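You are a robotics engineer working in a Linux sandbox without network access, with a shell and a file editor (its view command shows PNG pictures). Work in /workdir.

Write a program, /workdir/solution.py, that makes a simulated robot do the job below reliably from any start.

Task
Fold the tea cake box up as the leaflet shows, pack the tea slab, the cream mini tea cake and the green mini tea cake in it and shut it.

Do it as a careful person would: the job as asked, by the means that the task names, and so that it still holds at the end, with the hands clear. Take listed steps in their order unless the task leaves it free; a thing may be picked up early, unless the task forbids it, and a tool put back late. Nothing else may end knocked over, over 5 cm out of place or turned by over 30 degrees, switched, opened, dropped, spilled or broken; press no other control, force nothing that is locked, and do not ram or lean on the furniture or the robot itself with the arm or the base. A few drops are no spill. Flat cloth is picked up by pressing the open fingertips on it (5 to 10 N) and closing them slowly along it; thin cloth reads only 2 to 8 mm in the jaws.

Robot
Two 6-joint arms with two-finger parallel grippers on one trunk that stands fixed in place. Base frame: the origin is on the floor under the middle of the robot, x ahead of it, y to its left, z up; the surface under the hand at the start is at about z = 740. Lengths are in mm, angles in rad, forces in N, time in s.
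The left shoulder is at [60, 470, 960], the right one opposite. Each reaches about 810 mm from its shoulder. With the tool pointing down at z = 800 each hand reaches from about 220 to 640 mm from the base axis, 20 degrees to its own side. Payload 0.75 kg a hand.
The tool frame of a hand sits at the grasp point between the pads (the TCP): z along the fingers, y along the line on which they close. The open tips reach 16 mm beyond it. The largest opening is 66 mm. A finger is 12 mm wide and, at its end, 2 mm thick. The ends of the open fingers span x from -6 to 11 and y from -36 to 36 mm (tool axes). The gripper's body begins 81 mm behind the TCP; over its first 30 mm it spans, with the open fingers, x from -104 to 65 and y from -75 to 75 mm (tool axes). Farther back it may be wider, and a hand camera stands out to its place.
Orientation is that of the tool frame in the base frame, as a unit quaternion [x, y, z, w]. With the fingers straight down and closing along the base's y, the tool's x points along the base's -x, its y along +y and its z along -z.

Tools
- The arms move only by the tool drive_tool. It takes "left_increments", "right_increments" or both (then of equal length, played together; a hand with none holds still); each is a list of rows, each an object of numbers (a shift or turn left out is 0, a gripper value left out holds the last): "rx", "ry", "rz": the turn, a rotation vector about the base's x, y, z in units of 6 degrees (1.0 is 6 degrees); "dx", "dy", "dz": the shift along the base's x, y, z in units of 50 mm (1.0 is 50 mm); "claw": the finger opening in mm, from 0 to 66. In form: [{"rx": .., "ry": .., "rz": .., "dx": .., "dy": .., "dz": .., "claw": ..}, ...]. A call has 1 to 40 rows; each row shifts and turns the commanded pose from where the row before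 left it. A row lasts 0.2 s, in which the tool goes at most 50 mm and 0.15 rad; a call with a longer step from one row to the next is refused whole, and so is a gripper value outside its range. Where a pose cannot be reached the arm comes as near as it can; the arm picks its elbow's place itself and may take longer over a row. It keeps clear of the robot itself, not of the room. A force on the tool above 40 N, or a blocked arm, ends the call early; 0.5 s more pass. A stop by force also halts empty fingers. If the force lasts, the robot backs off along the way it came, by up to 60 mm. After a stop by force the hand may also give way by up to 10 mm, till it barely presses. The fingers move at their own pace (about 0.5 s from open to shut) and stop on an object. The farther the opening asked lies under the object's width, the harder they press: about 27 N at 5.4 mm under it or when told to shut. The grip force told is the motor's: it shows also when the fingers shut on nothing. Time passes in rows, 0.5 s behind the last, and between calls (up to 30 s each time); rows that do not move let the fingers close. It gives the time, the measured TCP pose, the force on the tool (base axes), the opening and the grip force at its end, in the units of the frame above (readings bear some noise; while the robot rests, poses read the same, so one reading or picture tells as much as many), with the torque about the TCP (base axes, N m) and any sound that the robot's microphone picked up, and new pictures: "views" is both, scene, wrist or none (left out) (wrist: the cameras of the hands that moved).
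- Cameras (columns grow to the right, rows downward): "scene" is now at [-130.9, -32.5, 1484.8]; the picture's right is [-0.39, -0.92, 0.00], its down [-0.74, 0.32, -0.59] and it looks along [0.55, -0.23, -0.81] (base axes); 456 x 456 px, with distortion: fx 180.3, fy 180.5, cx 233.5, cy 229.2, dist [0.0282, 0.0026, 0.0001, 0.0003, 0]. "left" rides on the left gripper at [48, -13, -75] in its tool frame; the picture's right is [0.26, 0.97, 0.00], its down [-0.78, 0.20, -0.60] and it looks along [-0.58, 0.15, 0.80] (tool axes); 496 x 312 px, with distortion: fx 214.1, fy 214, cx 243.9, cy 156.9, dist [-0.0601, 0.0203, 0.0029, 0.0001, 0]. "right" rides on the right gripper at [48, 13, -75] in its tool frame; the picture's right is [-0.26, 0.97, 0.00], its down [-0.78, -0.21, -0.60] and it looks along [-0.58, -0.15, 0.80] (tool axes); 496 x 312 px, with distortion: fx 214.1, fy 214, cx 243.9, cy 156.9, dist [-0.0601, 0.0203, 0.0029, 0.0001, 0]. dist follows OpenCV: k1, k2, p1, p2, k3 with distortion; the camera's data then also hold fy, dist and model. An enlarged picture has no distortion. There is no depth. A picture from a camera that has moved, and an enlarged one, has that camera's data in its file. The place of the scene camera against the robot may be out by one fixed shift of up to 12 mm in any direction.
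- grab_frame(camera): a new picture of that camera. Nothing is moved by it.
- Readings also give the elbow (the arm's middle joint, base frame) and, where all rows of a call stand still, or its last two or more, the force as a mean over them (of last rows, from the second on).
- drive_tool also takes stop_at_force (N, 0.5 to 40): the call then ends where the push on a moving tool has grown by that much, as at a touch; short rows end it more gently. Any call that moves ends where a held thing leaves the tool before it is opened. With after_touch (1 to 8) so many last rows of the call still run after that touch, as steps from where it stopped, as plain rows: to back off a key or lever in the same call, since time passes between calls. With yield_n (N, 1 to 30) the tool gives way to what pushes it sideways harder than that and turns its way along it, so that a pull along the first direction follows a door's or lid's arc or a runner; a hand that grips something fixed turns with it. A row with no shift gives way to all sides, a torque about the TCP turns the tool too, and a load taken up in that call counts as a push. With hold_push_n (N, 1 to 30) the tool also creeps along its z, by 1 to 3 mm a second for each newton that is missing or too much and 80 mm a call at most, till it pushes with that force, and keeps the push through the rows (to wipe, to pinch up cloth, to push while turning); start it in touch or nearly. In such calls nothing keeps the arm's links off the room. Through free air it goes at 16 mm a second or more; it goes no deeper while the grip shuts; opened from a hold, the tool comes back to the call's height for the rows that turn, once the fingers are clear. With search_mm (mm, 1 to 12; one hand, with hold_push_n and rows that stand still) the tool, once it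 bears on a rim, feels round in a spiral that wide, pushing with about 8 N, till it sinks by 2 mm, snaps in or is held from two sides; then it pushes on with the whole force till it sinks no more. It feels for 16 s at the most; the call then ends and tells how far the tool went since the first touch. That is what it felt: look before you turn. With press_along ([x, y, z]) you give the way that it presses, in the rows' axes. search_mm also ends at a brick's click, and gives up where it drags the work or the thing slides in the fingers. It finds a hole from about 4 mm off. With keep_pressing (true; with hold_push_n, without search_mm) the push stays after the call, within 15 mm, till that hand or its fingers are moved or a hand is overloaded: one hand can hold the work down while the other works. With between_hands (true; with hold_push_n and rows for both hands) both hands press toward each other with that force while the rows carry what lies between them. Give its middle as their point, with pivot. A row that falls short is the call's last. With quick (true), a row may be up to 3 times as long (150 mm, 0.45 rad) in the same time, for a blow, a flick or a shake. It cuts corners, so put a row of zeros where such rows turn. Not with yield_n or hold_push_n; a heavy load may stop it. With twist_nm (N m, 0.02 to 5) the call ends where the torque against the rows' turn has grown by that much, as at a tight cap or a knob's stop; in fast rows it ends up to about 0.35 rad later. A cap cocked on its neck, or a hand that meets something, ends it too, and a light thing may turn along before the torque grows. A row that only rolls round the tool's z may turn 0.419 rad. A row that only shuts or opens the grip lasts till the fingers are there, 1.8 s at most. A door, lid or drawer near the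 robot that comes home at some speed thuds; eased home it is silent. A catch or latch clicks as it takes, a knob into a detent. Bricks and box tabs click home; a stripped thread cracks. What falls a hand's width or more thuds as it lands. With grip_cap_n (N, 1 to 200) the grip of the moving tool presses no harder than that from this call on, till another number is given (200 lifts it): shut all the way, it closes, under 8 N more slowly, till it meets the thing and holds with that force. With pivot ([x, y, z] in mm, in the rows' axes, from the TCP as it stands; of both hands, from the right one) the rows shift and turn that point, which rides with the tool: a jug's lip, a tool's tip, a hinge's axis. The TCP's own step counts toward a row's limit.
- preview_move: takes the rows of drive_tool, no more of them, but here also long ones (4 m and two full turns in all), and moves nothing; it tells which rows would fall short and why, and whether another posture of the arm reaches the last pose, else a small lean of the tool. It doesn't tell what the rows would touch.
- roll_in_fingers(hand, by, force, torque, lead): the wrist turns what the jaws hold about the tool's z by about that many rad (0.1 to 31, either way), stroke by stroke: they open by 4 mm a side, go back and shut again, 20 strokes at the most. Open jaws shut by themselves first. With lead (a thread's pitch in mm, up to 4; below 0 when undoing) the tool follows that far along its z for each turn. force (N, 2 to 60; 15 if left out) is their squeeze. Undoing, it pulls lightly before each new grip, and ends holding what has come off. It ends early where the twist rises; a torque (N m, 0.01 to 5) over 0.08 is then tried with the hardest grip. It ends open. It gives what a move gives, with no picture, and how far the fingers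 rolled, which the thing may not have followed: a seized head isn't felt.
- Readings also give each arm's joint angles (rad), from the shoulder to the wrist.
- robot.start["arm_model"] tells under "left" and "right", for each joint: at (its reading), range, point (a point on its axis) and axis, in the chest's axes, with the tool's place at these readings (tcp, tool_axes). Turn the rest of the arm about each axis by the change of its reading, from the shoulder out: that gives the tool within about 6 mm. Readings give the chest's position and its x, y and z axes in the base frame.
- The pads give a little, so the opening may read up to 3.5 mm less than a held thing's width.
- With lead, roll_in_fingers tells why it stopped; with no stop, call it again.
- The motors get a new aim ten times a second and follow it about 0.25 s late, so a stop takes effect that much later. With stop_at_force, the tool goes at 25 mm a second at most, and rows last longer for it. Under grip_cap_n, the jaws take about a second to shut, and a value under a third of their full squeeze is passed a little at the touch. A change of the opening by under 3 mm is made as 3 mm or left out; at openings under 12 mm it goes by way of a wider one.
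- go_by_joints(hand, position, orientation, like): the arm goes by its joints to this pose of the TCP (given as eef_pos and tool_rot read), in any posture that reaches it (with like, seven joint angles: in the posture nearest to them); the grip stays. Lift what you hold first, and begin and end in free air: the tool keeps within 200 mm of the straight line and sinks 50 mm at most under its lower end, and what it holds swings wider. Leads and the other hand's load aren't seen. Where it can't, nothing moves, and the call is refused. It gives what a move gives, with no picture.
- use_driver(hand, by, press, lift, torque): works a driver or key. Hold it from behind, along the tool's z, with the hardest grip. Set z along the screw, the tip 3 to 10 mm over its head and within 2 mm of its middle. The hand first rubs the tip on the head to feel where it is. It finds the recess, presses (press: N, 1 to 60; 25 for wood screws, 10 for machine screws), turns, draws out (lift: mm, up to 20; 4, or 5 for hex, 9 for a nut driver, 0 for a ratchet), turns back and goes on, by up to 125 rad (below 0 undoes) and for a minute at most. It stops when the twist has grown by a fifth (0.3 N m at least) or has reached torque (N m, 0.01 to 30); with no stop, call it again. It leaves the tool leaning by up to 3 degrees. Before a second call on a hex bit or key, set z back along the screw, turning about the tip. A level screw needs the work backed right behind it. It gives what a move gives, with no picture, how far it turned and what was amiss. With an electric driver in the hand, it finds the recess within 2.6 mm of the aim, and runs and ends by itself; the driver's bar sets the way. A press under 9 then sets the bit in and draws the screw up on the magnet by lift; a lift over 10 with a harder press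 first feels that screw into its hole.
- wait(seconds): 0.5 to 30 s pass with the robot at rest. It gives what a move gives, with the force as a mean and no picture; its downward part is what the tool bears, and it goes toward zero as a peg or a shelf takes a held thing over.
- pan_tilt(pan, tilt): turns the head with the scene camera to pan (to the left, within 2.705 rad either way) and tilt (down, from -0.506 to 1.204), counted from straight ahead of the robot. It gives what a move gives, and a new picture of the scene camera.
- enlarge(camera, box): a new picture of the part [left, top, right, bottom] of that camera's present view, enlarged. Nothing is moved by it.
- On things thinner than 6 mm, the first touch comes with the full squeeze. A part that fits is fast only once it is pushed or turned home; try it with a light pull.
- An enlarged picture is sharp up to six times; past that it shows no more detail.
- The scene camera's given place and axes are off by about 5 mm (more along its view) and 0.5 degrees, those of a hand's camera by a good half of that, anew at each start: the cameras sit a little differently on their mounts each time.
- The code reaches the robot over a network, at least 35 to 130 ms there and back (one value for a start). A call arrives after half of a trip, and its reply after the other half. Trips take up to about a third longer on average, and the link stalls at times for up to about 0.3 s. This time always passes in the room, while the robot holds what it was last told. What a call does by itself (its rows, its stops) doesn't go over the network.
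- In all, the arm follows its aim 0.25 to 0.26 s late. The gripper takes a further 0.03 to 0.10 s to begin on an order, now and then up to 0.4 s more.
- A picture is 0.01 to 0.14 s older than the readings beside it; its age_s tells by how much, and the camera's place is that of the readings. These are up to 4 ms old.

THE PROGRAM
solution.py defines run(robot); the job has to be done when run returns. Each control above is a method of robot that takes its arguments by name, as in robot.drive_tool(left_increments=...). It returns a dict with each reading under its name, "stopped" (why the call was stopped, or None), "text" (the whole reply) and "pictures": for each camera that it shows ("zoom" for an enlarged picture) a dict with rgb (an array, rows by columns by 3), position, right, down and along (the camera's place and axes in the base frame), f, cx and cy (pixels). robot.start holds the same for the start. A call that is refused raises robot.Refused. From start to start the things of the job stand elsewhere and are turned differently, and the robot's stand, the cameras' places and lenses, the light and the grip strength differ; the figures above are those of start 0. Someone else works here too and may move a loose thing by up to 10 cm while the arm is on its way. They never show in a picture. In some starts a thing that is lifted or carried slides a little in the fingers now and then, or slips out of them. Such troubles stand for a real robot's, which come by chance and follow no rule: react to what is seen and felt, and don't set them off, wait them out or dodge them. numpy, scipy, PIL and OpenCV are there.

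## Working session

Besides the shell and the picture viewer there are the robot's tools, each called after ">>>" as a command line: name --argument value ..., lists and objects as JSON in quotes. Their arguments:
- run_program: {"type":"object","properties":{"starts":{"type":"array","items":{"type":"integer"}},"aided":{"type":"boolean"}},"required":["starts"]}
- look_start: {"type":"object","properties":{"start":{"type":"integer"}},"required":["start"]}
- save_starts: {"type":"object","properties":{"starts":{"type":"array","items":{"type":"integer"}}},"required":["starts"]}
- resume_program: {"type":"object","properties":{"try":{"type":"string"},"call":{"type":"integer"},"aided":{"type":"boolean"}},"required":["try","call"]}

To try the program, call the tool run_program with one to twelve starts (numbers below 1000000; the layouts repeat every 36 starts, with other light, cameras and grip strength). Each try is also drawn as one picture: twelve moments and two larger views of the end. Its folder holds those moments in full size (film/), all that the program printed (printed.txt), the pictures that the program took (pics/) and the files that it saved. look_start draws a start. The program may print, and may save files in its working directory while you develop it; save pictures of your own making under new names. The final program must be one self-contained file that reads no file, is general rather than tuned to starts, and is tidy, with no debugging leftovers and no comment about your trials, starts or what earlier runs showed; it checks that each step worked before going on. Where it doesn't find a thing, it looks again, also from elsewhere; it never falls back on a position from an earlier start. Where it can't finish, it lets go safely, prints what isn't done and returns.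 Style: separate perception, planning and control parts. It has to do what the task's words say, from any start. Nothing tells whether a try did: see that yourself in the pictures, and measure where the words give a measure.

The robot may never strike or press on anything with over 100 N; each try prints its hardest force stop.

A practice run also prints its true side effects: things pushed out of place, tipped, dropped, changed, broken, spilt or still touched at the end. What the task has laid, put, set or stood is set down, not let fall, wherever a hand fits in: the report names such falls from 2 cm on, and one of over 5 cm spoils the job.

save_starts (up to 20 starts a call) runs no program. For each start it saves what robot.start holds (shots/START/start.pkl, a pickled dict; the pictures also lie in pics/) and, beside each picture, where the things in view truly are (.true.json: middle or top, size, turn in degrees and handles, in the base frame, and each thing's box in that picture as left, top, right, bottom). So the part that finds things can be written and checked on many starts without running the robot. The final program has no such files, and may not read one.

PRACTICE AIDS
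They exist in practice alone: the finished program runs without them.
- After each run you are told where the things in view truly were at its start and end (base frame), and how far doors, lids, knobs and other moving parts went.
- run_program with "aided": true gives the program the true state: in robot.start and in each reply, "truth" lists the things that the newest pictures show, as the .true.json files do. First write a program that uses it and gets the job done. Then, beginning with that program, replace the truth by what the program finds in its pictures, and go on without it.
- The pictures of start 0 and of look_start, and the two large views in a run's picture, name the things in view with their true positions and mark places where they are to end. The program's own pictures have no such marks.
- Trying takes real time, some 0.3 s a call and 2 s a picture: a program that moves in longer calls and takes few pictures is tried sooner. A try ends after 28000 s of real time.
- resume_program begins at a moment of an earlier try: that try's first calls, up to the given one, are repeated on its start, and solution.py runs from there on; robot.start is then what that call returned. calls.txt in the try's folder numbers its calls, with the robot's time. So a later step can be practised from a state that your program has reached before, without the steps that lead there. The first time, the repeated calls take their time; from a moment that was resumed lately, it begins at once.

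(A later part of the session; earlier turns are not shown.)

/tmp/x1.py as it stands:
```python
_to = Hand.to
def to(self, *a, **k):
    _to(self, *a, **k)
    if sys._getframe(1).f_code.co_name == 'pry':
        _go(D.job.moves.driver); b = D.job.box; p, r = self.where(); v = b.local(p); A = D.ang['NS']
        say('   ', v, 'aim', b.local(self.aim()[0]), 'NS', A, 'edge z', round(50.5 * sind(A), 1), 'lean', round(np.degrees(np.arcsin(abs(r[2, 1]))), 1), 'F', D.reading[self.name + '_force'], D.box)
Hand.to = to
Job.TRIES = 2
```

```bash
cd /workdir; cat src/c_planning.py; cat src/d_control.py
```

```text
# ---------------------------------------------------------------------------------------------------------------------
# Planning
# ---------------------------------------------------------------------------------------------------------------------

PLATE_EDGE, PLATE_TOP = 185, 833  # the robot's own base plate
GRIP_HEIGHT = 9  # of the pads over the underside of a piece of tea

BACK_HINGE, LID_HINGE = vec(-66.5, 1.4), vec(-66.5, 51.9)  # (y, z) in the box's frame, with the back wall upright
LATCHED = {'front wall': 89.5, 'wall top': 82, 'inner wall': 98, 'far side': 89, 'near side': 89,
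           'far front ear': 90, 'near front ear': 90}
SHUT = {'back wall': 88, 'lid': 93, 'flap': 86}

Station = namedtuple('Station', 'from_plate from_edge from_back farthest y')
STATIONS = {  # the room that each piece of work needs about the middle of the box, and where both hands reach it
    'far side': Station(115, 60, 204, 372, 55), 'near side': Station(223, 175, 112, 480, 55),
    'far ear': Station(145, 90, 185, 400, 55), 'near ear': Station(200, 90, 125, 440, 55),
    'inner wall': Station(155, 95, 178, 392, 47),
    'far wing': Station(130, 90, 196, 395, 115), 'near wing': Station(210, 165, 112, 470, 115),
    'flap': Station(155, 95, 112, 470, 115), 'inside': Station(165, 95, 140, 402, 45)}


def from_own_side(side, lean):
    """Tool axes of a hand that leans in from its own side, with its camera block underneath."""
    return attitude(90 * side, -90 * side, lean)


def ray(way, angle):
    """The direction that rises by `angle` from the level direction `way`."""
    return way * cosd(angle) + Z * sind(angle)


def rearward(angle):
    """The direction (y, z) that rises by `angle` from the lid's side of the box."""
    return vec(-cosd(angle), sind(angle))


class Crease:
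    """How a flat panel is folded, in the box's frame: the outer finger of one hand bites its free edge,
    pries it `up` and pushes it `over`, while the other hand holds the blank down at `held_at`.

    `lift` is the push round the crease, `press` the last push, and `least` the fold that has to remain.
    The finger pushes toward the crease with `bite` to pry, and later with `chock`, fading between the angles `fade`.
    """

    def __init__(self, panel, hand, hinge, length, held_at, lift, least, over=None, press=0, lean=0, up=27,
                 chock=5.5, fade=(25, 60)):
        self.panel, self.hand, self.length, self.held_at = panel, hand, length, held_at
        self.lift, self.least, self.over, self.press = lift, least, over, press
        self.up, self.chock, self.fade = up, chock, fade
        self.hinge, self.way = vec(*hinge, 0), vec(*PANELS[panel][2], 0)
        across = self.way[0] != 0
        upright = from_own_side(SIDES[hand], lean) if across else attitude(0, 180, lean)
        self.rot = turnd(np.cross(Z, self.way), 9.5) @ upright
        self.opening, self.bite = (66, 11.5) if across else (35, 15)
        self.springs_to = 0.53 * (over - 10) if over else 0.3 * up
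        self.tip = (HEEL if lean else TIP) + np.sign(self.rot[:, 1] @ self.way) * self.opening / 2 * Y
        self.start = self.hinge + (length + 8) * self.way


CREASES = {crease.panel: crease for crease in (
    Crease('far side', 'left', (96.5, 35), 50.5, (0, -20), lift=4.5, least=76, over=170, press=23, lean=24),
    Crease('near side', 'right', (-96.5, -35), 50.5, (0, 20), lift=4.5, least=76, over=170, press=23, lean=24),
    Crease('inner wall', 'left', (0, 121), 51, (0, -40), lift=5, least=72, over=176, press=16, chock=8, fade=(40, 80)),
    Crease('far wing', 'right', (92.7, -193), 41.8, (0, -142), lift=4.5, least=84, over=176, press=15, lean=24),
    Crease('near wing', 'right', (-92.7, -193), 41.8, (0, -142), lift=4.5, least=84, over=176, press=15, lean=14),
    Crease('flap', 'right', (-25, -240), 41, (15, -142), lift=7, least=47, over=120, press=4))}
# The inner wall's crease is first softened with a finger on the front wall, or the creases beside it would give instead.
BEGUN_CREASE = Crease('inner wall', 'left', (24, 121), 51, (6, 81), lift=6, least=9, lean=14, up=55)
BEGUN_HOLD = attitude(-90, 75, 34)


class Ear:
    """How an ear is swung in, in the box's frame: the hand on its side of the box does it."""

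    LEANS = {'far back ear': 27, 'near back ear': 5, 'far front ear': 15, 'near front ear': 0}

    def __init__(self, panel):
        end, side = panel.split()[:2]
        self.panel, self.wall, self.station, self.front = panel, end + ' side', end + ' ear', side == 'front'
        self.hand, self.held_at, self.least = ('left', (0, -110), 72) if self.front else ('right', (0, 95), 87)
        self.signs = vec(ENDS[end], SIDES[self.hand], 1)
        self.rot = from_own_side(SIDES[self.hand], self.LEANS[panel])
        self.tip = TIP + np.sign(self.rot[0, 1] * ENDS[end]) * 33 * Y

    def sweep(self, angle):
        """Where the outer fingertip is when the ear has come round by `angle`. It pushes low, so that
        the side wall stays upright, and rises on the way, so that the ear clears the floor."""
        hinge = vec(np.interp(angle, [45, 90, 130], [99.5, 100.5, 96.5]), 63, np.interp(angle, [20, 90], [12, 28]))
        return self.signs * (hinge + 47 * vec(-sind(angle), cosd(angle), 0))

    def squeeze(self, angle, outer):
        """Middle and opening of jaws whose inner finger draws the ear on toward the side wall."""
        inner = 95 - 42 * sind(angle) + 1.4 * cosd(angle)
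        opening = min(66, outer - inner)
        along = 63 + 42 * cosd(angle) + np.interp(angle, [110, 160], [6, 0])
        return self.signs * vec(inner + opening / 2, along, 26), opening


def calibration_views(side, box):
    """Poses of a hand over the blank that between them show how each of its joints is off."""
    arm, facing = Arm(side), 90 * side
    anchor = vec(min(box.pose[0], 420), box.pose[1] - 50, TABLE)
    for (x, y, z), rot in (((0, -30, 130), from_own_side(side, 28)), ((70, -60, 70), from_own_side(side, 30)),
                           ((-50, 50, 110), attitude(0, -facing, 10)), ((-50, -20, 110), attitude(0, -facing, 45)),
                           ((10, 40, 110), attitude(160 - 20 * side, 0, 20)),
                           ((-20, 100, 120), attitude(-facing, -facing, 10))):
        for back in range(12):
            point = anchor + vec(x, y * side, z) + back * vec(-10, 20 * side, 0)
            if arm.inverse(point - rot @ TIP, rot)[1] > 0.08:
                yield point, rot
                break


def columns(points, step=20):
    """Points, and more of them straight down to the table."""
    stack = np.vstack([points - drop * Z for drop in range(0, 260, step)])
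    return stack[stack[:, 2] > TABLE + 2]


def standing_card(box):
    edges = box.placed(EDGE_PANELS, EDGE_POINTS)
    return columns(edges[edges[:, 2] > TABLE + 8])


Transfer = namedtuple('Transfer', 'take put spot')  # the tool's axes at both ends, and the pose that the tea gets


class Bench:
    """The free strip of the table, and where on it the box and the tea can go."""

    SPOTS = {'tea slab': [(8, -36)], 'cream cake': [(37.5, 19), (-37.5, 19)], 'green cake': [(-37.5, 19), (37.5, 19)]}
    LANE = -262  # the blank keeps to the left of this y

    def __init__(self, clutter):
        lane = clutter[abs(clutter[:, 1]) < 260, 0]
        self.edge, self.back = lane[lane < 340].max(initial=230), lane[lane > 480].min(initial=760)
        self.clutter = clutter[(clutter[:, 0] > self.edge + 20) & (clutter % 12 == clutter[:1] % 12).all(1)]
        plate = [(x, y, PLATE_TOP) for x in (PLATE_EDGE, PLATE_EDGE - 30) for y in range(-640, 200, 20)]
        self.fixtures = columns(np.vstack([plate, np.c_[self.clutter, [TABLE + 250] * len(self.clutter)]]), 30)
        self.arm = Arm(SIDES['right'])

    def station(self, work, box):
        """The pose that the box has to be brought to for a piece of work, or None if it lies well."""
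        need, (x, y, yaw) = STATIONS[work], box.pose
        high = min(self.back - need.from_back, need.farthest)
        low = min(max(PLATE_EDGE + need.from_plate, self.edge + need.from_edge), high + 10)
        if low - 6 <= x <= high + 6 and abs(y - need.y) < 9 and abs(yaw) < 4.5:
            return None
        margin = min(8, (high - low) / 2)
        return vec(np.clip(x, low + margin, high - margin), need.y, 0)

    @staticmethod
    def drag_spots(box, goal):
        """Where each hand presses on the blank to slide it, and how it leans; the right one only if it reaches.
        The farther apart they press, and the nearer to corners, the less they slip when the blank has to turn."""
        ends, card = (box, Box(goal, box.folds.values())), standing_card(box)

        def lean_at(side, spot):
            if min(end.at(*spot, 0)[0] for end in ends) < PLATE_EDGE + 95:
                return None
            for lean in (20, 12, 28, 34):
                rot, arm = from_own_side(side, lean), Arm(side)
                room = min(arm.inverse(end.at(*spot, z) - rot @ HEEL, rot)[1] for end in ends for z in (0, 80))
                if room > 0.13 and hand_gap(hand_blocks(side, 0), box.at(*spot, CARD) - rot @ HEEL, rot, card) > 14:
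                    return lean
            return None

        diagonals = [((-85, 50), (80, -228)), ((85, 50), (-80, -228))]
        for spots in (*diagonals, *itertools.product(((0, 50), (0, -25), (0, -70)), ((0, -228), (0, -195), (50, -228)))):
            leans = [lean_at(side, spot) for side, spot in zip(SIDES.values(), spots)]
            if all(leans):
                return dict(zip(SIDES, zip(spots, leans)))
        return {'left': ((0, -50), 20)}

    def in_the_way(self, tea):
        x, y, _ = tea.placed(tea.pose, tea.corners).T
        return ((y > self.LANE) & (x < max(self.edge + 175, 410) + 185)).any()

    def inside(self, tea, box):
        """Whether a piece of tea lies within the walls of the box."""
        x, y, _ = box.local(tea.placed(tea.pose, tea.corners)).T
        return abs(x).max() < 98 and y.min() > -65.5 and y.max() < 62

    def spots_in(self, box, tea, others):
        spots = [vec(*box.at(x, y, 0)[:2], box.pose[2], TABLE + CARD) for x, y in self.SPOTS[tea.name]]
        return [spot for spot in spots if self.distance(tea, spot, others) > 1.5][:1]

    def spots_aside(self, tea, others):
        """Places for a piece of tea to wait in, clear of the blank's lane."""
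        spots = [vec(x, y, 0, TABLE) for x in range(max(self.edge + 70, 340), min(self.back - 70, 540), 30)
                 for y in range(self.LANE - 45, -500, -25)]
        free = [min(self.distance(tea, spot, others), np.linalg.norm(self.clutter - spot[:2], axis=1).min(initial=1e3) - 70,
                    45) - np.linalg.norm(spot[:2] - tea.pose[:2]) / 50 for spot in spots]
        return [spots[k] for k in np.argsort(free)[::-1][:5] if free[k] > 10]

    @staticmethod
    def distance(tea, spot, others):
        rim = tea.placed(spot, tea.rim)[:, None, :2]
        gaps = [np.linalg.norm(rim - other.placed(other.pose, other.rim)[:, :2], axis=2).min()
                * (np.linalg.norm(spot[:2] - other.pose[:2]) > 45) for other in others]
        return min(gaps, default=1e3)

    def awkwardness(self, point, rot, opening, obstacles):
        """Grows as the right hand, with its pads at this pose, nears obstacles or the ends of its joints."""
        position = point - rot @ PADS
        q, room = self.arm.inverse(position, rot)
        if room < 0.06 or q[4] < 0.25:
            return np.inf
        near = obstacles[np.linalg.norm(obstacles - position + 80 * rot[:, 2], axis=1) < 180]
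        gap = hand_gap(hand_blocks(self.arm.side, opening), position, rot, near)
        return 20 / min(gap, 25) + 0.15 / min(room, 0.4) + 0.4 / min(q[4], 0.7) if gap > 1 else np.inf

    def grips(self, tea, pose, opening, obstacles, twists=((0, 0),)):
        """The ways that the hand can hold a piece of tea at a pose: cost, lean and tool axes."""
        point = vec(*pose[:2], pose[3] + GRIP_HEIGHT)
        facings = range(0, 360, 15) if tea.round else (pose[2], pose[2] + 180)
        for facing, lean, (skew, tilt) in itertools.product(facings, (-20, 0, 12, 20, 28, 35), twists):
            rot = turnd(Z, facing + skew) @ turnd(X, tilt) @ attitude(0, 180, lean)
            cost = self.awkwardness(point, rot, opening, obstacles) + abs(skew) / 6 + abs(tilt) / 3 + abs(lean - 20) / 80
            if cost < np.inf:
                yield cost, lean, rot

    def passable(self, tea, transfer, height, obstacles):
        """Whether the hand can carry a piece straight from where it lies to its spot."""
        spin, last = rotvec(transfer.put @ transfer.take.T), None
        for t in np.linspace(0, 1, 9):
            point = vec(*(tea.pose + (transfer.spot - tea.pose) * t)[:2], TABLE + height + GRIP_HEIGHT)
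            rot = from_rotvec(spin * t) @ transfer.take
            q = self.arm.inverse(point - rot @ PADS, rot)[0]
            if self.awkwardness(point, rot, 66, obstacles) > 6 or (last is not None and abs(q - last).max() > 1):
                return False
            last = q
        return True

    def transfer(self, tea, spots, height, box, others):
        """The best way to take a piece of tea to one of the spots, or None."""
        rims = [columns(other.placed(other.pose, other.rim)) for other in others]
        obstacles = np.vstack([self.fixtures, standing_card(box), *rims])
        twists = [(0, 0)] if tea.round else list(itertools.product(range(-24, 25, 12), (-12, 0, 12)))
        takes = list(self.grips(tea, tea.pose, 66, obstacles, twists))
        ways = [(cost + more + rank / 5 + np.linalg.norm(rotvec(put @ take.T)) / 2, Transfer(take, put, spot))
                for rank, spot in enumerate(spots) for cost, lean, put in self.grips(tea, spot, tea.width + 7, obstacles)
                for more, same, take in takes if same == lean]
        ways.sort(key=lambda way: way[0])
        return next((way for _, way in ways[:150] if self.passable(tea, way, height, obstacles)), None)

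# ---------------------------------------------------------------------------------------------------------------------
# Control
# ---------------------------------------------------------------------------------------------------------------------

class Hand:
    """One arm. Turns true poses of a fingertip into drive rows, making up for soft, sticky joints.

    Moves are queued here and played by the driver. A force is what the tip pushes with: the joints
    are told to go that much beyond the pose.
    """

    JOINTS = [0, 1, 3, 4, 5, 6]
    SLACK = vec(4.9, 12.2, 8.9, 2.9, 3.0, 5.6) / 1000
    STIFFNESS = vec(69, 230, 225, 70, 40, 10)

    def __init__(self, name, reading, belief):
        self.name, self.side, self.belief = name, SIDES[name], belief
        self.arm, self.tip = Arm(self.side), TIP
        self.restart(reading)

    def note(self, reading):
        rot = Rotation.from_quat(reading[self.name + '_tool_rot']).as_matrix()
        near = np.array(reading[self.name + '_joint angles'])[self.JOINTS]
        self.read_q = self.arm.inverse(vec(*reading[self.name + '_eef_pos']), rot, near)[0]
        self.opening = reading[self.name + '_opening']

    def restart(self, reading):
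        """Take the measured pose as the commanded one, as the robot does after a stop."""
        self.note(reading)
        self.q, self.drag, self.force, self.path = self.read_q, np.zeros(6), NONE, []
        self.commanded = self.queued = self.read_q - self.arm.sag(self.read_q)

    def pose_at(self, q):
        position, rot = self.arm.forward(q, self.belief[self.name])
        return position + rot @ self.tip, rot

    def aim(self):
        return self.pose_at(self.q)

    def where(self):
        return self.pose_at(self.read_q)

    def lag(self):
        return self.aim()[0] - self.where()[0]

    def room(self, point, rot):
        return self.arm.inverse(point - rot @ self.tip, rot, None, self.belief[self.name])[1]

    def solve(self, point, rot, near=None):
        q, room = self.arm.inverse(point - rot @ self.tip, rot, near, self.belief[self.name])
        if room < 0.02:
            raise Trouble(f'the {self.name} hand cannot reach {np.round(point)}')
        return q

    def step(self, q, force=None, claw=None):
        """Queue the row that takes the joints to `q`."""
        self.force = self.force if force is None else force
        self.drag = np.clip(self.drag + (q - self.q) / 0.002, -1, 1)
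        self.q = q
        command = (q - self.arm.sag(q) + self.SLACK * self.drag
                   + self.arm.torques(q, self.force, self.aim()[0]) / self.STIFFNESS)
        self.path += self.bridge(self.queued, command, claw)
        self.queued = command

    def bridge(self, start, end, claw):
        """Joint commands from `start` to `end`, each within one row's limits."""
        (p0, r0), (p1, r1) = self.arm.forward(start), self.arm.forward(end)
        parts = int(max(np.linalg.norm(p1 - p0) / 45, np.linalg.norm(rotvec(r1 @ r0.T)) / 0.14)) + 1
        return [(start + (end - start) * (part + 1) / parts, claw) for part in range(parts)]

    def rows(self, count):
        """The next `count` queued commands as increments."""
        rows, (p0, r0) = [], self.arm.forward(self.commanded)
        for command, claw in self.path[:count]:
            p1, r1 = self.arm.forward(command)
            values = np.r_[(p1 - p0) / 50, np.degrees(rotvec(r1 @ r0.T)) / 6]
            rows.append(dict(zip(('dx', 'dy', 'dz', 'rx', 'ry', 'rz'), map(float, values))))
            if claw is not None:
                rows[-1]['claw'] = float(np.clip(claw, 0, 66))
            p0, r0 = p1, r1
        return rows + [{'dx': 0.0}] * (count - len(rows))

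    def played(self, count):
        if self.path:
            self.commanded, self.path = self.path[:count][-1][0], self.path[count:]

    def rejoin(self, count):
        """Go on from where a harmless stop after `count` rows has left the hand."""
        self.path = self.path[count:] or [(self.queued, None)]
        self.commanded = self.read_q - self.arm.sag(self.read_q)
        self.path[:1] = self.bridge(self.commanded, *self.path[0])

    def rebase(self, error):
        """The robot's commanded pose has turned out to lie off by these joint angles."""
        self.commanded = self.queued = self.queued + error

    def to(self, point, rot=None, force=None, claw=None):
        self.step(self.solve(point, self.aim()[1] if rot is None else rot, self.q), force, claw)

    def line(self, point, rot=None, pace=15.0, force=None, claw=None, rows=1):
        """Queue a straight move at `pace` mm a row; the force changes evenly on the way."""
        (p0, r0), f0 = self.aim(), self.force
        f1 = f0 if force is None else force
        spin = NONE if rot is None else rotvec(rot @ r0.T)
        count = max(rows, int(max(np.linalg.norm(point - p0) / pace, np.linalg.norm(spin) / 0.09)) + 1)
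        for t in np.arange(1, count + 1) / count:
            self.to(p0 + (point - p0) * t, from_rotvec(spin * t) @ r0, f0 + (f1 - f0) * t, claw)

    def shift(self, by, **how):
        self.line(self.aim()[0] + by, **how)

    def push(self, force, rows=3):
        self.shift(NONE, force=force, rows=rows)

    def jaws(self, opening, rows=4):
        self.shift(NONE, claw=opening, rows=rows)

    def swing(self, point, rot, claw=None):
        """Queue a move through free air along a straight line in joint space."""
        q0, q1 = self.q, self.solve(point, rot)
        poses = [self.arm.forward(q0 + (q1 - q0) * t) for t in np.linspace(0, 1, 11)]
        count = 2 + int(10 * max(max(np.linalg.norm(a[0] - b[0]) / 35, np.linalg.norm(rotvec(a[1] @ b[1].T)) / 0.125)
                                 for a, b in zip(poses, poses[1:])))
        for t in np.arange(1, count + 1) / count:
            self.step(q0 + (q1 - q0) * t, NONE, claw)

    def trim(self):
        """Queue rows that take out what is left between the planned and the measured joints."""
        q, error = self.q, self.q - self.read_q
        self.q = q - error * (abs(error) > 0.002)
        self.step(q)
        self.step(q)


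class Driver:
    """Plays the rows that the hands have queued."""

    def __init__(self, robot, belief):
        self.robot, self.clicks, self.unsure = robot, 0, True
        self.hands = [Hand(name, robot.start, belief) for name in SIDES]

    def go(self, **options):
        while any(hand.path for hand in self.hands):
            count = min(40, max(len(hand.path) for hand in self.hands))
            rows = {hand.name + '_increments': hand.rows(count) for hand in self.hands if hand.path}
            try:
                reading = self.robot.drive_tool(**rows, **options)
            except self.robot.Refused as refusal:
                self.forget()
                raise Trouble(f'a move was refused ({refusal})') from refusal
            self.clicks += str(reading.get('heard')).count('click')
            stop = reading['stopped'] or ''.join(str(value) for key, value in reading.items() if 'reach' in key)
            self.unsure |= bool(stop)
            for hand in self.hands:
                hand.note(reading)
                if 'held thing left' in stop:
                    hand.rejoin(int(re.search(r'row (\d+)', stop).group(1)) - 1)
                elif stop:
                    hand.restart(reading)
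                else:
                    hand.played(count)
            if stop and 'held thing left' not in stop:
                raise Trouble(f'a move was cut short ({stop})')

    def forget(self):
        """Drop what is queued."""
        for hand in self.hands:
            if hand.path:
                hand.q, hand.queued, hand.force, hand.path = hand.read_q, hand.commanded, NONE, []

    def settle(self, hand):
        """Bring a hand to rest on its aim in free air."""
        self.go()
        hand.trim()
        self.go()
        if np.linalg.norm(hand.lag()) > 2:
            hand.rebase(np.clip(hand.read_q - hand.q, -0.015, 0.015))
            hand.trim()
            self.go()

    def zero(self):
        """Find where the robot's commanded poses lie, by a small slow move there and back in free air."""
        errors = []
        for sign in (1, -1):
            for hand in self.hands:
                q = hand.q
                for t in (3, 6, 5, 4, 3, 2, 1, 0):
                    hand.step(q + sign * t * vec(1, 1, -1, 1, 1, -1) * 0.006)
            self.go()
            errors.append([hand.read_q - hand.q for hand in self.hands])
        for hand, error in zip(self.hands, np.mean(errors, 0)):
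            hand.rebase(error)
        self.unsure = False
```

```bash
cd /workdir; cat dev/debug.py; cat dev/l.sh; cat dev/x1.py; cat dev/b.py
```

```text
# ===== debug layer (development only) =====
import zlib, base64, inspect, json, pickle, sys, time as _time
np.set_printoptions(precision=1, suppress=True, linewidth=200)
SHORT = {'left side': 'FS', 'right side': 'NS', 'left front ear': 'Ffe', 'right front ear': 'Nfe', 'left back ear': 'Fbe', 'right back ear': 'Nbe', 'front wall': 'fw', 'wall top': 'top', 'inner wall': 'inn', 'back wall': 'bw', 'lid': 'lid', 'left lid wing': 'Fw', 'right lid wing': 'Nw', 'lid flap': 'flap'}
MINE = dict(zip(['far side', 'near side', 'far front ear', 'near front ear', 'far back ear', 'near back ear', 'front wall', 'wall top', 'inner wall', 'back wall', 'lid', 'far wing', 'near wing', 'flap'], SHORT.values()))
class D:
    log = open('log.txt', 'w', buffering=1); calls = 0; t = 0; ang = {}; last = {}; box = None; teas = []; n = 0; job = None; step = 0; reading = {}; rgb = None; heard = ''
def say(*a, loud=False):
    print(f'{D.calls:3d}', *a, file=D.log)
    if loud: print(f'{D.calls:3d}', *a)
def take_truth(r):
    teas = []
    for t in r.get('truth') or []:
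        if t['name'] == 'tea cake box': D.box = vec(*t['centre'][:2], (t['yaw'] % 360) - 180); D.tilt = t.get('tilt')
        elif 'now' in t and t['name'][13:] in SHORT: D.ang[SHORT[t['name'][13:]]] = t['now']
        elif t['name'] in ('tea slab', 'mini tea cake'): teas.append((t['name'], vec(*t['centre']), t.get('yaw')))
    if teas: D.teas = teas
def changes():
    out = []
    for k, v in D.ang.items():
        if abs(v - D.last.get(k, 0)) > .9: out.append(f'{k}={v:.0f}'); D.last[k] = v
    if D.box is not None and (abs(D.box - D.last.get('box', 0)).max() > 1.5 or D.tilt): out.append(f'box={D.box.astype(int).tolist()}' + (f' TILT {D.tilt}' if D.tilt else '')); D.last['box'] = D.box
    out.append(D.heard); D.heard = ''
    return ' '.join(out)
class Proxy:
    def __init__(s, robot): s.robot = robot; s.start = robot.start; s.Refused = robot.Refused; take_truth(robot.start)
    def __getattr__(s, name):
        def call(**k):
            D.calls += 1
            r = getattr(s.robot, name)(**k); D.t = r.get('time', D.t); take_truth(r)
            if name == 'drive_tool': D.reading = r
            if r.get('heard'): D.heard += f" HEARD {r['heard']}"
            if r.get('stopped'): say('STOP', r['stopped'][:110], loud='held thing' not in r['stopped'])
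            for p in (r.get('pictures') or {}).values(): D.rgb = p['rgb']
            return r
        return call
def caller():
    f = sys._getframe(2); names = []
    while f and len(names) < 2:
        if f.f_code.co_name not in ('go', 'achieve', '<lambda>', 'reached', 'done', 'find', 'search'): names.append(f.f_code.co_name)
        f = f.f_back
    return '<'.join(names)
_go = Driver.go
def go(self, **o):
    moved = [h for h in self.hands if h.path]
    if not moved: return
    if caller().split('<')[0] in ('park', 'lift_clear', 'zero', 'settle', 'calibrate'): return _go(self, **o)
    try: _go(self, **o)
    finally:
        b = self.hands[0].belief.box()
        say(caller().split('<')[0], *[f"{h.name[0].upper()}{b.local(h.where()[0]).round().astype(int).tolist()} e{np.round(-h.lag() @ b.rot).astype(int).tolist()} F{np.round(D.reading[h.name + '_force']).astype(int).tolist()} o{h.opening:.0f}".replace(', ', ',') for h in moved], changes())
Driver.go = go
def draw(pixels, marks, tag):
    k = 2 if D.rgb.shape[1] < 600 else 1
    im = cv2.resize(np.uint8(D.rgb)[..., ::-1], None, fx=k, fy=k, interpolation=cv2.INTER_CUBIC)
    for u, m in zip(pixels, marks): cv2.circle(im, tuple(np.round((u + .5) * k - .5).astype(int).tolist()), 1, (0, 255, 0) if m else (255, 0, 0), -1)
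    cv2.imwrite(f'o{D.calls:03d}_{tag}.jpg', im, [cv2.IMWRITE_JPEG_QUALITY, 85])
_fit = Belief.fit
def fit(self, shot, reaches, tries=1):
    f = _fit(self, shot, reaches, tries); D.fit = f; D.shot = shot
    return f
Belief.fit = fit
def watch_box(name):
    old = getattr(Eyes, name)
    def new(self, *a, **k):
        t0 = _time.process_time(); ok = old(self, *a, **k); f, b = D.fit, self.belief
        box, cam = b.box(f.values), b.camera(D.shot, f.values); o = BoxOutline(cam, box); draw(o.pixels(cam, box), o.rim, D.shot.source)
        panels = a[0] if name == 'track_box' and a else ()
        if not (ok and 'calibrate' in caller() and f.share > .9): say(f"  {name[0]}<{caller().split('<')[0]} {'' if ok else 'FAIL '}{f.share:.2f}/{f.hits} {box.pose}" + (f' err {box.pose - D.box}' if D.box is not None else ''),
            *[f'{MINE[p]}={box.folds[p]:.0f}' + (f'({D.ang[MINE[p]]:.0f})' if MINE[p] in D.ang else '') for p in dict.fromkeys(panels)], changes())
        return ok
    setattr(Eyes, name, new)
watch_box('track_box'); watch_box('sight_box')
_Fit = Fit.__init__
def Fit_init(self, *a, **k):
    _Fit(self, *a, **k); D.fits = getattr(D, 'fits', [])[-5:] + [self]
Fit.__init__ = Fit_init
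_track_tea = Eyes.track_tea
def track_tea(self, tea, shot, *a):
    before = tea.pose; ok = _track_tea(self, tea, shot, *a); f = max(D.fits, key=lambda f: f.merit); cam = self.belief.camera(shot)
    o = TeaOutline(tea, cam, f.values); draw(o.pixels(cam, f.values), [0] * 999, 'tea')
    true = min(D.teas, key=lambda t: np.linalg.norm(t[1][:2] - f.values[:2])) if D.teas else None
    if not (ok and shot.source == 'scene' and f.share > .8 and abs(f.values - before)[:2].max() < 4): say(f"  {tea.name} {shot.source} {'' if ok else 'FAIL '}{f.share:.2f}/{f.hits} {f.values} shift {f.values - before}" + (f' true {true[1]} {true[2]}' if true else ''))
    return ok
Eyes.track_tea = track_tea
_find_tea = TopView.find_tea
def find_tea(self, tea):
    r = _find_tea(self, tea); say('  find_tea', tea.name, r[0], f'{r[1]:.2f}'); return r
TopView.find_tea = find_tea
_transfer = Bench.transfer
def transfer(self, tea, spots, *a):
    t0 = _time.process_time(); r = _transfer(self, tea, spots, *a)
    show = lambda rot: f'facing {np.degrees(np.arctan2(-rot[1, 0], -rot[0, 0])):.0f} lean {np.degrees(np.arccos(-rot[2, 2])):.0f}'
    say('  transfer', tea.name, tea.pose, len(spots), r and f'{show(r.take)} -> {r.spot} {show(r.put)}', f'{_time.process_time() - t0:.1f}s'); return r
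Bench.transfer = transfer
_withdraw = Moves.let_go
def withdraw(self):
    say('TROUBLE', sys.exc_info()[1], loud=True); _withdraw(self)
Moves.let_go = withdraw
def snapshot(job):
    return dict(values=job.belief.values, cov=job.belief.covariance, bench=job.bench and dict(job.bench.__dict__, arm=None, fixtures=None), teas=[t.pose for t in job.teas], levels=[t.level for t in job.teas], step=D.step, unsure=job.moves.driver.unsure,
                hands=[{k: getattr(h, k) for k in ('q', 'drag', 'force', 'commanded', 'queued', 'tip')} for h in job.moves.hands], calls=D.calls)
def restore(job, s):
    job.belief.values, job.belief.covariance = s['values'], s['cov']; job.moves.driver.unsure = s['unsure']
    job.bench = Bench(s['bench']['clutter']); job.bench.edge, job.bench.back = s['bench']['edge'], s['bench']['back']
    for t, p, l in zip(job.teas, s['teas'], s.get('levels', [TABLE] * 3)): t.pose, t.level = p, l
    for h, v in zip(job.moves.hands, s['hands']): h.__dict__.update(v)
def save(): pickle.dump(snapshot(D.job), open(f'snap{D.calls:03d}.pkl', 'wb'))
_look = Job.look
def look(self, *a, **k):
    r = _look(self, *a, **k)
    if self.bench: save()
    return r
Job.look = look
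_steps = Job.steps
def steps(job):
    def watched(k, what, step):
        def run(*a):
            D.step = k; save(); say(f'=== {k} {what} t={D.t:.0f}')
            step(*a)
            if k == 0: say('bench', job.bench.edge, job.bench.back, 'box', job.belief['pose'], loud=True)
        return run
    D.job = job; out = [(what, watched(k, what, step), *rest) for k, (what, step, *rest) in enumerate(_steps(job))]
    if RESUME: restore(job, RESUME)
    return out[FIRST:LAST + 1]
Job.steps = steps
_run = run
def run(robot):
    global FIRST, RESUME
    if RESUMES:
        FIRST, raw = RESUMES[min(RESUMES, key=lambda t: abs(t - robot.start['time']))]; RESUME = pickle.loads(zlib.decompress(base64.b64decode(raw))); D.calls = RESUME['calls']
    try: _run(Proxy(robot))
    finally:
        if D.job: D.step += 1; save()
        say(f'end t={D.t:.0f}', D.job and ' '.join(f'{MINE[k]}={v:.0f}' for k, v in D.job.box.folds.items() if k != 'floor'), loud=True)
#!/bin/bash
# l.sh RUN FROMSTEP TOSTEP [maxlines] : compact log
awk "/=== $2 /,/=== $3 /" runs/$1/log.txt | grep -v -E "^ *[0-9]+ (confirm|station|  t<confirm [01]|  s<pin [01]|STOP stopped in row [0-9]+ \(.*held thing)" | sed -E 's/ +$//; s/  +/ /g' | cut -c1-170 | head -${4:-100}
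def fold(self, crease):
    m = self.moves; hand, holder = m.pair('left'); self.station('inner wall')
    m.poise(hand, crease.tip, crease.start, crease.rot, crease.opening)
    m.poise(holder, HEEL, crease.held_at, BEGUN_HOLD, 0, height=90)
    self.pin(hand, holder, crease.held_at)
    for lean, o, tilt, bite, x in [(9.5, 35, 0, 11, 42), (9.5, 35, 0, 7, 42), (9.5, 35, 0, 11, 50), (9.5, 35, 0, 11, 30 + 50), (6.5, 40, 0, 11, 50), (6.5, 40, 0, 7, 50), (13, 35, 0, 11, 42), (13, 35, 0, 7, 42), (20, 30, 0, 11, 42),
                                   (9.5, 35, 12, 11, 25), (9.5, 35, 12, 7, 25), (9.5, 35, 12, 5, 25), (6, 45, 12, 7, 42), (6, 45, 12, 5, 42), (13, 35, 12, 7, 25)]:
        c = copy.copy(crease); c.rot = turnd(-X, lean) @ turnd(Y, tilt) @ attitude(0); c.opening, c.bite = o, bite
        c.hinge = vec(x, 121, 0); c.start = c.hinge + 59 * Y; hand.tip = (HEEL if tilt else TIP) + o / 2 * Y
        box = self.box; hand.line(box.at(*c.start[:2], 25), box.rot @ c.rot, claw=o); hand.shift(NONE, rows=2); _go(m.driver)
        self.belief.loosen('pose', (1.5, 1.5, .7)); self.eyes.sight_box(hand)
        Driver.go = _go
        hinge = m.touch_down(hand, c); z0 = hinge[2]
        way, length = self.box.along(*c.way), c.length
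        m.bite(hand, holder, c, hinge, c.bite, seat=6); y = self.box.local(hand.where()[0]); out = f'down {z0 - TABLE:.1f} bite {y}'
        hinge = hinge + np.clip((hand.where()[0] - hinge) @ way - length, -4, 4) * way
        hand.push(-c.bite * way - 2 * Z, rows=1)
        for A in ((0, 2, 5), (8, 11), (14, 17)):
            for angle in A:
                lift = c.lift * np.interp(angle, [0, 10, 30], [0, 0.62, 0.95])
                hand.to(hinge + length * ray(way, angle), force=lift * ray(way, angle + 90) - c.bite * ray(way, 0.85 * angle))
            m.go(); a = D.ang; ez = 57 * sind(a['fw']) + 6 * sind(a['top'] + a['fw']) + 50 * sind(a['inn'] + a['top'] + a['fw'])
            out += f" | {a['fw']:.0f}/{a['top']:.0f}/{a['inn']:.0f} dz {hand.where()[0][2] - TABLE - ez:.1f}"
            if hand.lag() @ way > 12: out += ' SLIP'; break
        say('X', lean, o, tilt, bite, x, out, D.box, loud=True)
        holder.push(-18 * Z, rows=2); hand.line(hinge + (length + 4) * ray(way, 16), force=NONE, rows=2); hand.line(hinge + (length + 12) * ray(way, 12), rows=2); m.go()
    m.lift_clear()
Job.fold = fold
#!/usr/bin/env python3
# b.py final | b.py [-l LAST] [-r RUNDIR:CALL[,RUNDIR:CALL...] [-f FIRST]] [-x extra.py] : builds solution.py
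import sys, glob, base64, pickle, zlib
a = sys.argv[1:]
s = ''.join(open(f).read() for f in sorted(glob.glob('/workdir/src/[a-e]_*.py')))
if a != ['final']:
    opt = lambda k, n=1: a[a.index(k) + n] if k in a else None
    resumes = {}
    for item in (opt('-r') or '').split(','):
        if not item: continue
        run, call = item.split(':'); d = glob.glob(f'/workdir/runs/{run}*')[0]; raw = open(f'{d}/snap{int(call):03d}.pkl', 'rb').read()
        first = int(opt('-f') or pickle.loads(raw)['step'])
        t = [float(l.split()[1]) for l in open(d + '/calls.txt') if l.split()[0] == str(int(call))][0]
        resumes[t] = first, base64.b64encode(zlib.compress(raw)).decode(); print('resume', d.split('/')[-1], 'at call', pickle.loads(raw)['calls'], 'step', first, 't', t)
    s += open('/workdir/dev/debug.py').read() + f'FIRST, LAST, RESUME, RESUMES = 0, {opt("-l") or 98}, None, {resumes!r}\n'
    if '-x' in a: s += open(opt('-x')).read()
open('/workdir/solution.py', 'w').write(s)
```

```bash
cd /workdir; dev/l.sh 056_start1 8 10 120
```

```text
228 === 8 crease the inner wall t=533
231 pin R[-4,-37,3] e[-4,3,0] F[1,-1,20] o0
233 touch_down L[-2,181,-1] e[-2,1,2] F[-2,3,14] o35 top=-3 inn=11
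234 bite L[1,165,1] e[1,-7,2] F[2,3,0] o36 R[-4,-37,3] e[-4,3,0] F[-4,-10,22] o0 top=-1 inn=21
235 push_over L[2,84,4] e[2,5,-2] F[-2,6,19] o36 R[-3,-37,3] e[-3,3,0] F[1,-1,21] o0 top=26 inn=154
236 push_over L[-1,160,95] e[-1,0,0] F[4,-4,-2] o35 R[-4,-37,3] e[-3,3,0] F[0,0,20] o0 NS=80 FS=73 top=10 inn=85
241 t<look 1.00/416 [382.7 47.4 -0.8] err [ 0.7 -0.6 0.2] fw=1(0) inn=86(85) FS=75(73) NS=79(80)
241 === 9 roll the front wall over the ears t=570
244 pin R[-7,-32,3] e[-3,4,1] F[0,-3,28] o0
246 nudge_wall L[119,17,76] e[2,2,0] F[0,-1,-4] o66 FS=81 box=[382, 49, -1]
247 nudge_wall L[-117,13,76] e[0,-2,0] F[0,0,-2] o66 NS=84
248 grip L[58,124,33] e[0,1,1] F[0,-1,3] o45
249 grip L[58,123,32] e[0,0,0] F[0,-1,5] o2 top=8 inn=82
250 lift_front_wall L[58,115,54] e[0,1,0] F[0,0,2] o66 fw=13 inn=67
251 raise_front_wall L[58,52,70] e[0,3,1] F[-2,5,4] o66 NS=81 FS=74 fw=82 Nfe=88 top=9 Ffe=87
252 roll_inner_wall L[62,46,54] e[4,-1,6] F[-2,2,7] o52 FS=75 fw=89 Nfe=89 inn=72 Ffe=97
253 roll_inner_wall L[62,46,51] e[4,0,4] F[-2,2,7] o52 inn=76
254 roll_inner_wall L[62,46,49] e[4,-1,2] F[0,0,10] o53 FS=77 inn=80 Ffe=99
255 roll_inner_wall L[62,44,46] e[4,-3,2] F[2,-3,13] o52 FS=78 fw=91 Nfe=96 inn=83 Ffe=101
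256 roll_inner_wall L[62,44,44] e[4,-3,3] F[1,-3,15] o51 FS=80 Nfe=102 inn=86 Ffe=102
257 roll_inner_wall L[62,44,42] e[4,-4,2] F[4,-2,18] o49 FS=81 inn=90
258 roll_inner_wall L[62,44,41] e[4,-3,3] F[2,-1,17] o48 NS=82 FS=82 inn=93 Ffe=101
259 roll_inner_wall L[62,45,39] e[4,-4,2] F[0,-1,18] o47 Nfe=101 inn=96 Ffe=100
260 roll_inner_wall L[47,58,11] e[-11,9,-24] F[-1,0,1] o45 NS=87 FS=87 fw=90 Nfe=90 top=17 inn=129 Ffe=90
262 roll_inner_wall L[46,60,3] e[-12,2,-17] F[-7,4,13] o25 top=33 inn=126 box=[383, 52, 0]
266 grip R[-77,44,34] e[5,-14,-20] F[8,13,23] o0 NS=88 FS=88 top=46 inn=123 box=[390, 57, -2] TILT 1
267 grip L[55,70,6] e[-3,4,-3] F[2,-3,-2] o9 top=58 inn=121 box=[390, 56, -2] TILT 1
268 latch L[56,67,6] e[-2,1,-3] F[5,-5,-3] o30 Nw=1 Fbe=93 NS=86 FS=87 top=37 inn=117 box=[373, 61, 0] TILT 1
269 grip R[-78,23,3] e[4,-35,-51] F[3,-1,12] o0 box=[373, 61, 0] TILT 1
270 grip L[55,70,7] e[-3,4,-2] F[1,-2,0] o9 NS=88 FS=88 top=57 inn=122 box=[370, 57, -2] TILT 1
271 latch L[55,68,8] e[-3,2,-1] F[0,-1,-1] o31 top=44 inn=119
272 grip R[-80,21,3] e[2,-36,-52] F[1,-4,16] o0 top=43
273 grip L[56,70,8] e[-2,4,-1] F[2,-2,0] o8 top=58 inn=122
274 latch L[56,67,8] e[-2,1,-1] F[-1,0,-2] o31 top=44 inn=118
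281 t<look 0.90/376 [363.3 49.2 -5.7] err [ 0.3 -0.8 0.3] fw=52(50) FS=81(80) NS=83(84) NS=84 FS=80 fw=50 Nfe=82 top=24 inn=73 Ffe=79 box=[363, 50, -6]
288 drag L[4,-25,1] e[1,2,-2] F[0,1,5] o0 R[22,-225,3] e[-1,4,0] F[-4,0,10] o0 box=[374, 51, -3]
290 t<look 0.92/396 [373.4 50.1 -2.6] err [ 0.4 -0.9 0.4]
293 pin R[-2,-34,3] e[2,2,0] F[0,-1,27] o0
295 nudge_wall L[117,15,76] e[0,0,0] F[1,-1,-3] o66
296 nudge_wall L[-117,14,78] e[0,-1,2] F[1,0,-4] o66
297 raise_front_wall L[54,49,69] e[-4,0,-1] F[-2,4,3] o66 NS=81 fw=85 Nfe=89 Ffe=102
298 roll_inner_wall L[59,52,45] e[1,5,-3] F[-3,5,3] o52 fw=78 Nfe=87 top=26 inn=76 Ffe=87
299 roll_inner_wall L[59,51,38] e[1,4,-3] F[-3,4,4] o49 NS=83 FS=83 fw=83 Nfe=88 inn=85 Ffe=88
300 roll_inner_wall L[57,51,31] e[-1,2,-3] F[-3,4,2] o44 NS=85 FS=85 fw=86 top=29 inn=95
301 roll_inner_wall L[55,52,25] e[-3,0,-4] F[-4,4,3] o37 NS=86 FS=86 fw=88 Nfe=89 top=32 inn=104
302 roll_inner_wall L[56,54,21] e[-2,-1,-3] F[-5,5,2] o30 fw=89 top=36 inn=111 Ffe=90
303 roll_inner_wall L[56,56,21] e[-2,-1,-1] F[-6,6,6] o25 top=39 inn=115
305 roll_inner_wall L[56,61,15] e[-2,0,-4] F[-6,6,5] o19 NS=87 FS=87 fw=90 top=45 inn=122
309 grip R[-84,54,51] e[-2,-3,-3] F[0,0,33] o0 NS=88 FS=88 top=70 inn=102 box=[374, 53, -3]
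310 grip L[58,66,10] e[0,0,1] F[4,-5,-1] o8 top=72 inn=108
311 latch L[58,66,10] e[0,0,1] F[2,-2,-1] o30 top=85 inn=96 HEARD click, click
318 t<look 0.99/381 [373.8 53.1 -2.9] err [ 0.8 -0.9 0.1] fw=89(89) FS=90(89) NS=88(89) fw=89
318 === 10 fold the far wing t=751
```

```bash
cd /workdir; dev/l.sh 056_start1 10 18 120
```

```text
318 === 10 fold the far wing t=751
321 green cake scene 0.78/29 [ 516.8 -306.4 2.3 739.9] shift [-0.7 0.1 0.4 -0.1] true [ 517. -306. 750.] -139.0
325 drag L[-3,42,1] e[-1,5,-1] F[1,-2,4] o0 R[10,-168,3] e[2,-2,0] F[-4,-7,12] o0 Nbe=94 box=[378, 112, 0]
327 t<look 1.00/382 [377.4 111.3 -0.2] err [-0.6 -0.7 -0.2]
330 pin L[-5,-143,1] e[-5,-1,-2] F[-4,5,19] o0
332 touch_down R[143,-191,1] e[0,2,3] F[-2,-1,7] o66
333 bite L[-6,-145,1] e[-5,-3,-2] F[-10,2,22] o0 R[132,-198,1] e[-3,-5,0] F[10,-3,3] o66 box=[380, 111, -1]
334 pry R[126,-203,17] e[-3,-10,1] F[19,0,-2] o66 Fw=22 box=[382, 109, -3]
335 pry R[125,-203,19] e[-3,-10,0] F[18,1,-2] o66 Fw=25
336 bite L[-8,-146,1] e[-7,-4,-2] F[-6,0,20] o0 R[129,-194,1] e[-3,-1,1] F[3,-4,1] o66 Fw=8
337 push_over L[-7,-146,1] e[-7,-4,-2] F[-1,-1,18] o0 R[55,-192,7] e[-2,1,0] F[1,0,18] o66 Fw=172
338 push_over L[-8,-146,1] e[-7,-4,-2] F[-1,-2,19] o0 R[125,-193,96] e[1,0,1] F[0,0,-4] o66 Fw=94
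343 t<look 0.96/386 [382.1 108. -2.6] err [ 0.1 -1. 0.4] Fw=96(94)
343 === 11 fold the near wing t=810
346 green cake scene 0.80/28 [ 516.8 -306.1 2.5 739.9] shift [-0.1 0.3 0.4 -0.1] true [ 517. -306. 750.] -139.0
350 drag L[43,-13,2] e[3,3,-1] F[1,0,8] o0 R[51,-220,3] e[2,-1,0] F[-2,-2,10] o0 box=[425, 118, -1]
352 t<look 0.97/393 [424.4 116.7 -1.2] err [ 0.4 -1.3 -0.2]
355 pin L[-2,-143,1] e[-2,-1,-2] F[-2,3,18] o0
357 touch_down R[-145,-193,1] e[-2,0,3] F[-2,-2,16] o66
358 bite L[-2,-143,1] e[-3,-1,-2] F[10,-5,16] o0 R[-133,-193,1] e[1,0,0] F[-13,-3,12] o66 Nw=0
359 pry R[-128,-193,13] e[3,0,-2] F[-15,-4,-5] o66 Nw=18 box=[423, 122, 0]
360 pry R[-127,-193,16] e[2,0,-2] F[-16,-2,-4] o66 Nw=22
361 pry R[-125,-193,20] e[3,0,-1] F[-15,-4,-3] o66 Nw=28
362 bite L[0,-139,1] e[0,3,-2] F[2,2,19] o0 R[-128,-193,1] e[5,0,1] F[-3,0,0] o66 Nw=9
363 push_over L[0,-139,1] e[0,3,-2] F[0,3,19] o0 R[-57,-190,7] e[1,3,0] F[-3,-1,17] o65 Nw=172
364 push_over L[0,-139,1] e[0,3,-2] F[1,2,20] o0 R[-128,-196,95] e[-2,-3,-1] F[2,3,-1] o66 Nw=93
369 t<look 0.98/379 [423.8 119.2 0.5] err [-0.2 -0.8 0.5] Nw=94(93) box=[424, 120, 0]
369 === 12 fold the flap t=867
372 pin L[12,-142,1] e[-3,0,-2] F[1,1,18] o0
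374 touch_down R[-30,-288,0] e[-5,1,2] F[-5,-4,14] o36
375 bite L[12,-142,1] e[-3,0,-2] F[-6,16,22] o0 R[-26,-278,1] e[-1,3,1] F[-1,-16,8] o38
376 pry R[-27,-274,12] e[-2,1,-3] F[-3,-20,-4] o39 flap=16 box=[427, 122, -1]
377 pry R[-27,-272,15] e[-2,2,-3] F[-3,-20,-3] o40 flap=19
378 pry R[-27,-269,21] e[-2,4,1] F[-6,-22,1] o40 flap=28
379 bite L[14,-141,1] e[-1,1,-2] F[-1,4,18] o0 R[-26,-274,1] e[-1,4,1] F[3,-2,1] o36 flap=9 box=[428, 124, -1]
380 push_over L[14,-141,1] e[-1,1,-2] F[0,1,20] o0 R[-23,-220,30] e[2,2,2] F[-5,-8,2] o36 flap=119
381 push_over L[14,-141,1] e[-1,1,-2] F[0,0,18] o0 R[-24,-285,96] e[1,0,1] F[1,0,-4] o35 flap=63 top=84
386 t<look 0.97/387 [428.7 122. -0.6] err [ 0.7 -1. 0.4] flap=64(63)
386 === 13 pack the tea slab t=908
393 drag L[-36,-99,1] e[-2,3,-1] F[-4,6,9] o0 R[-32,-274,3] e[0,-2,0] F[3,3,3] o0 box=[400, 53, -1]
395 t<look 1.00/383 [399.7 51.2 -0.4] err [-0.3 -1.8 0.6]
396 transfer tea slab [ 430.4 -406. 0.4 739.4] 1 facing -180 lean 12 -> [407.4 15.2 -0.4 742.8] facing 180 lean 12 0.3s
396 transfer tea slab [ 430.4 -406. 0.4 739.4] 1 facing -180 lean 12 -> [407.4 15.2 -0.4 742.8] facing 180 lean 12 0.3s
397 poise_over R[33,-457,82] e[-1,0,-2] F[0,-1,2] o66
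398 carry R[32,-456,43] e[-2,0,0] F[1,-1,2] o66
399 tea slab right 1.00/68 [ 431.8 -406.4 0.4 738.8] shift [ 1.3 -0.4 0. -0.6] true [ 430. -404. 750.] -179.0
402 grip R[36,-456,8] e[0,2,0] F[2,1,2] o66
403 grip R[36,-458,7] e[0,0,-1] F[-1,-1,3] o46
404 carry R[6,-34,81] e[-2,2,3] F[-5,-8,0] o46
405 tea slab right 0.94/58 [403.3 18.7 -0.2 807.7] shift [-2.3 1. 0.2 -3.8] true [406. 19. 823.] 180.0
408 set_down R[10,-33,91] e[0,2,3] F[2,4,-3] o53 Nbe=92
411 t<look 0.99/387 [399.7 51.2 -0.4] err [-0.3 -1.8 0.6]
412 === 14 pack the cream cake t=970
413 transfer cream cake [ 337.8 -307. -3.9 740.2] 1 facing -75 lean 28 -> [437.3 69.9 -0.4 742.8] facing -105 lean 28 0.5s
413 transfer cream cake [ 337.8 -307. -3.9 740.2] 1 facing -75 lean 28 -> [437.3 69.9 -0.4 742.8] facing -105 lean 28 0.4s
414 poise_over R[-61,-360,83] e[-1,-2,-1] F[2,-1,3] o66
415 carry R[-61,-358,44] e[-2,0,-1] F[0,-1,1] o66
416 cream cake right 1.00/48 [ 340. -308. -4.1 741.7] shift [ 2.2 -0.9 -0.2 1.5] true [ 338. -306. 750.] -62.0
419 grip R[-55,-358,11] e[2,1,0] F[-2,-1,3] o66
420 grip R[-54,-359,11] e[3,0,0] F[-4,0,2] o55
421 carry R[35,20,81] e[-2,1,3] F[-6,-8,1] o55
422 cream cake right 1.00/39 [435.5 70.5 -0.4 812. ] shift [ 0.6 -0.1 -0. 0.2] true [435. 72. 820.] -93.0
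426 set_down R[39,16,83] e[3,-3,-3] F[0,1,-3] o63
429 t<look 1.00/387 [399.7 51.1 -0.4] err [-0.3 -1.9 0.6]
430 cream cake scene 0.72/23 [434.1 65.5 0.7 742.7] shift [-3.2 -4.4 1.1 -0.1] true [436. 73. 753.] -92.0
430 === 15 pack the green cake t=1002
431 transfer green cake [ 516.3 -306.6 3.4 739.9] 1 facing 120 lean 20 -> [362.4 70.4 -0.4 742.8] facing 120 lean 20 0.5s
431 transfer green cake [ 516.3 -306.6 3.4 739.9] 1 facing 120 lean 20 -> [362.4 70.4 -0.4 742.8] facing 120 lean 20 0.4s
432 poise_over R[122,-358,83] e[3,-1,-1] F[-7,-1,1] o66
433 carry R[120,-359,44] e[1,-2,0] F[-1,0,2] o66
434 green cake right 1.00/49 [ 518.6 -307.3 3.1 739.9] shift [ 2.3 -0.7 -0.3 -0. ] true [ 517. -306. 750.] -139.0
437 grip R[120,-358,8] e[-1,0,-1] F[-2,0,1] o66
438 grip R[121,-357,6] e[-1,0,-3] F[-3,0,2] o55
439 carry R[-38,20,78] e[-1,1,0] F[-6,-9,1] o55
440 green cake right 0.91/30 [361.3 71.8 -0.7 811.1] shift [-0.5 0.5 -0.3 1.8] true [362. 73. 823.] -140.0
444 set_down R[-38,17,79] e[-1,-2,-5] F[1,1,-4] o63
447 t<look 1.03/381 [399.6 50.9 -0.4] err [-0.4 -2.1 0.6]
448 green cake scene 0.70/19 [358.7 66. 0.3 742.6] shift [-3.7 -4.4 0.8 -0.2] true [359. 72. 753.] -139.0
448 === 16 shut the lid t=1041
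451 try_shut L[0,53,50] e[0,0,-2] F[-3,4,17] o0 fw=90 Nfe=91 Ffe=91
452 s<try_shut 1.01/98 [400.5 50.9 -0.6] err [ 0.5 -2.1 0.4]
453 grip R[-2,-250,12] e[-2,-1,-4] F[-4,-1,3] o35
454 grip R[0,-246,14] e[0,2,-3] F[-1,-2,6] o2 flap=61
455 lift_lid R[-3,-213,148] e[-3,0,-3] F[0,0,-3] o50 box=[400, 51, -1]
456 raise_lid R[-5,-69,149] e[-5,0,-3] F[-5,-4,1] o0 lid=29 box=[404, 56, 1]
457 tip_lid R[-7,-51,60] e[-7,4,0] F[-2,-4,9] o66 lid=54 bw=91
458 tip_lid R[-5,-49,61] e[-5,-4,-2] F[-12,-17,11] o65 box=[407, 57, 1]
459 tuck_flap L[1,70,111] e[1,1,0] F[-4,3,1] o0 lid=56 fw=89 Nfe=90 box=[408, 61, 1]
460 tuck_flap L[0,48,85] e[0,0,-1] F[-3,6,3] o0 R[-6,-43,58] e[-6,2,-5] F[-4,-8,3] o66 flap=125 lid=60 Ffe=90
461 tuck_flap L[-3,55,56] e[-3,1,-4] F[1,2,0] o0 R[-4,-36,56] e[-4,4,1] F[-6,-11,8] o66 flap=129 lid=72 Fbe=92 box=[409, 65, 1]
462 tuck_flap L[-2,88,68] e[-2,1,-1] F[4,-3,-3] o0 R[-4,-37,52] e[-4,3,-2] F[0,0,5] o66 flap=97 lid=78 bw=89
463 tuck_flap R[-5,-37,44] e[-5,1,-4] F[-2,-3,14] o66 flap=88 lid=92 bw=91 Fbe=94 Nbe=94
464 tuck_flap R[-3,-52,102] e[-3,-1,-5] F[4,4,-2] o66 bw=88 Fbe=92 Nbe=92
469 t<look FAIL 0.58/173 [410. 52.5 1.1] err [ 1. -12.5 0.1] bw=93(88) lid=85(93) NS=90
471 t<find_box 0.93/253 [409.7 63.2 1. ] err [ 0.7 -1.8 0. ] bw=88(88) lid=90(93)
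471 end t=1098 fw=89 top=77 inn=98 bw=88 lid=90 flap=86 FS=90 Ffe=90 Fbe=94 Fw=96 NS=88 Nfe=90 Nbe=96 Nw=94
```

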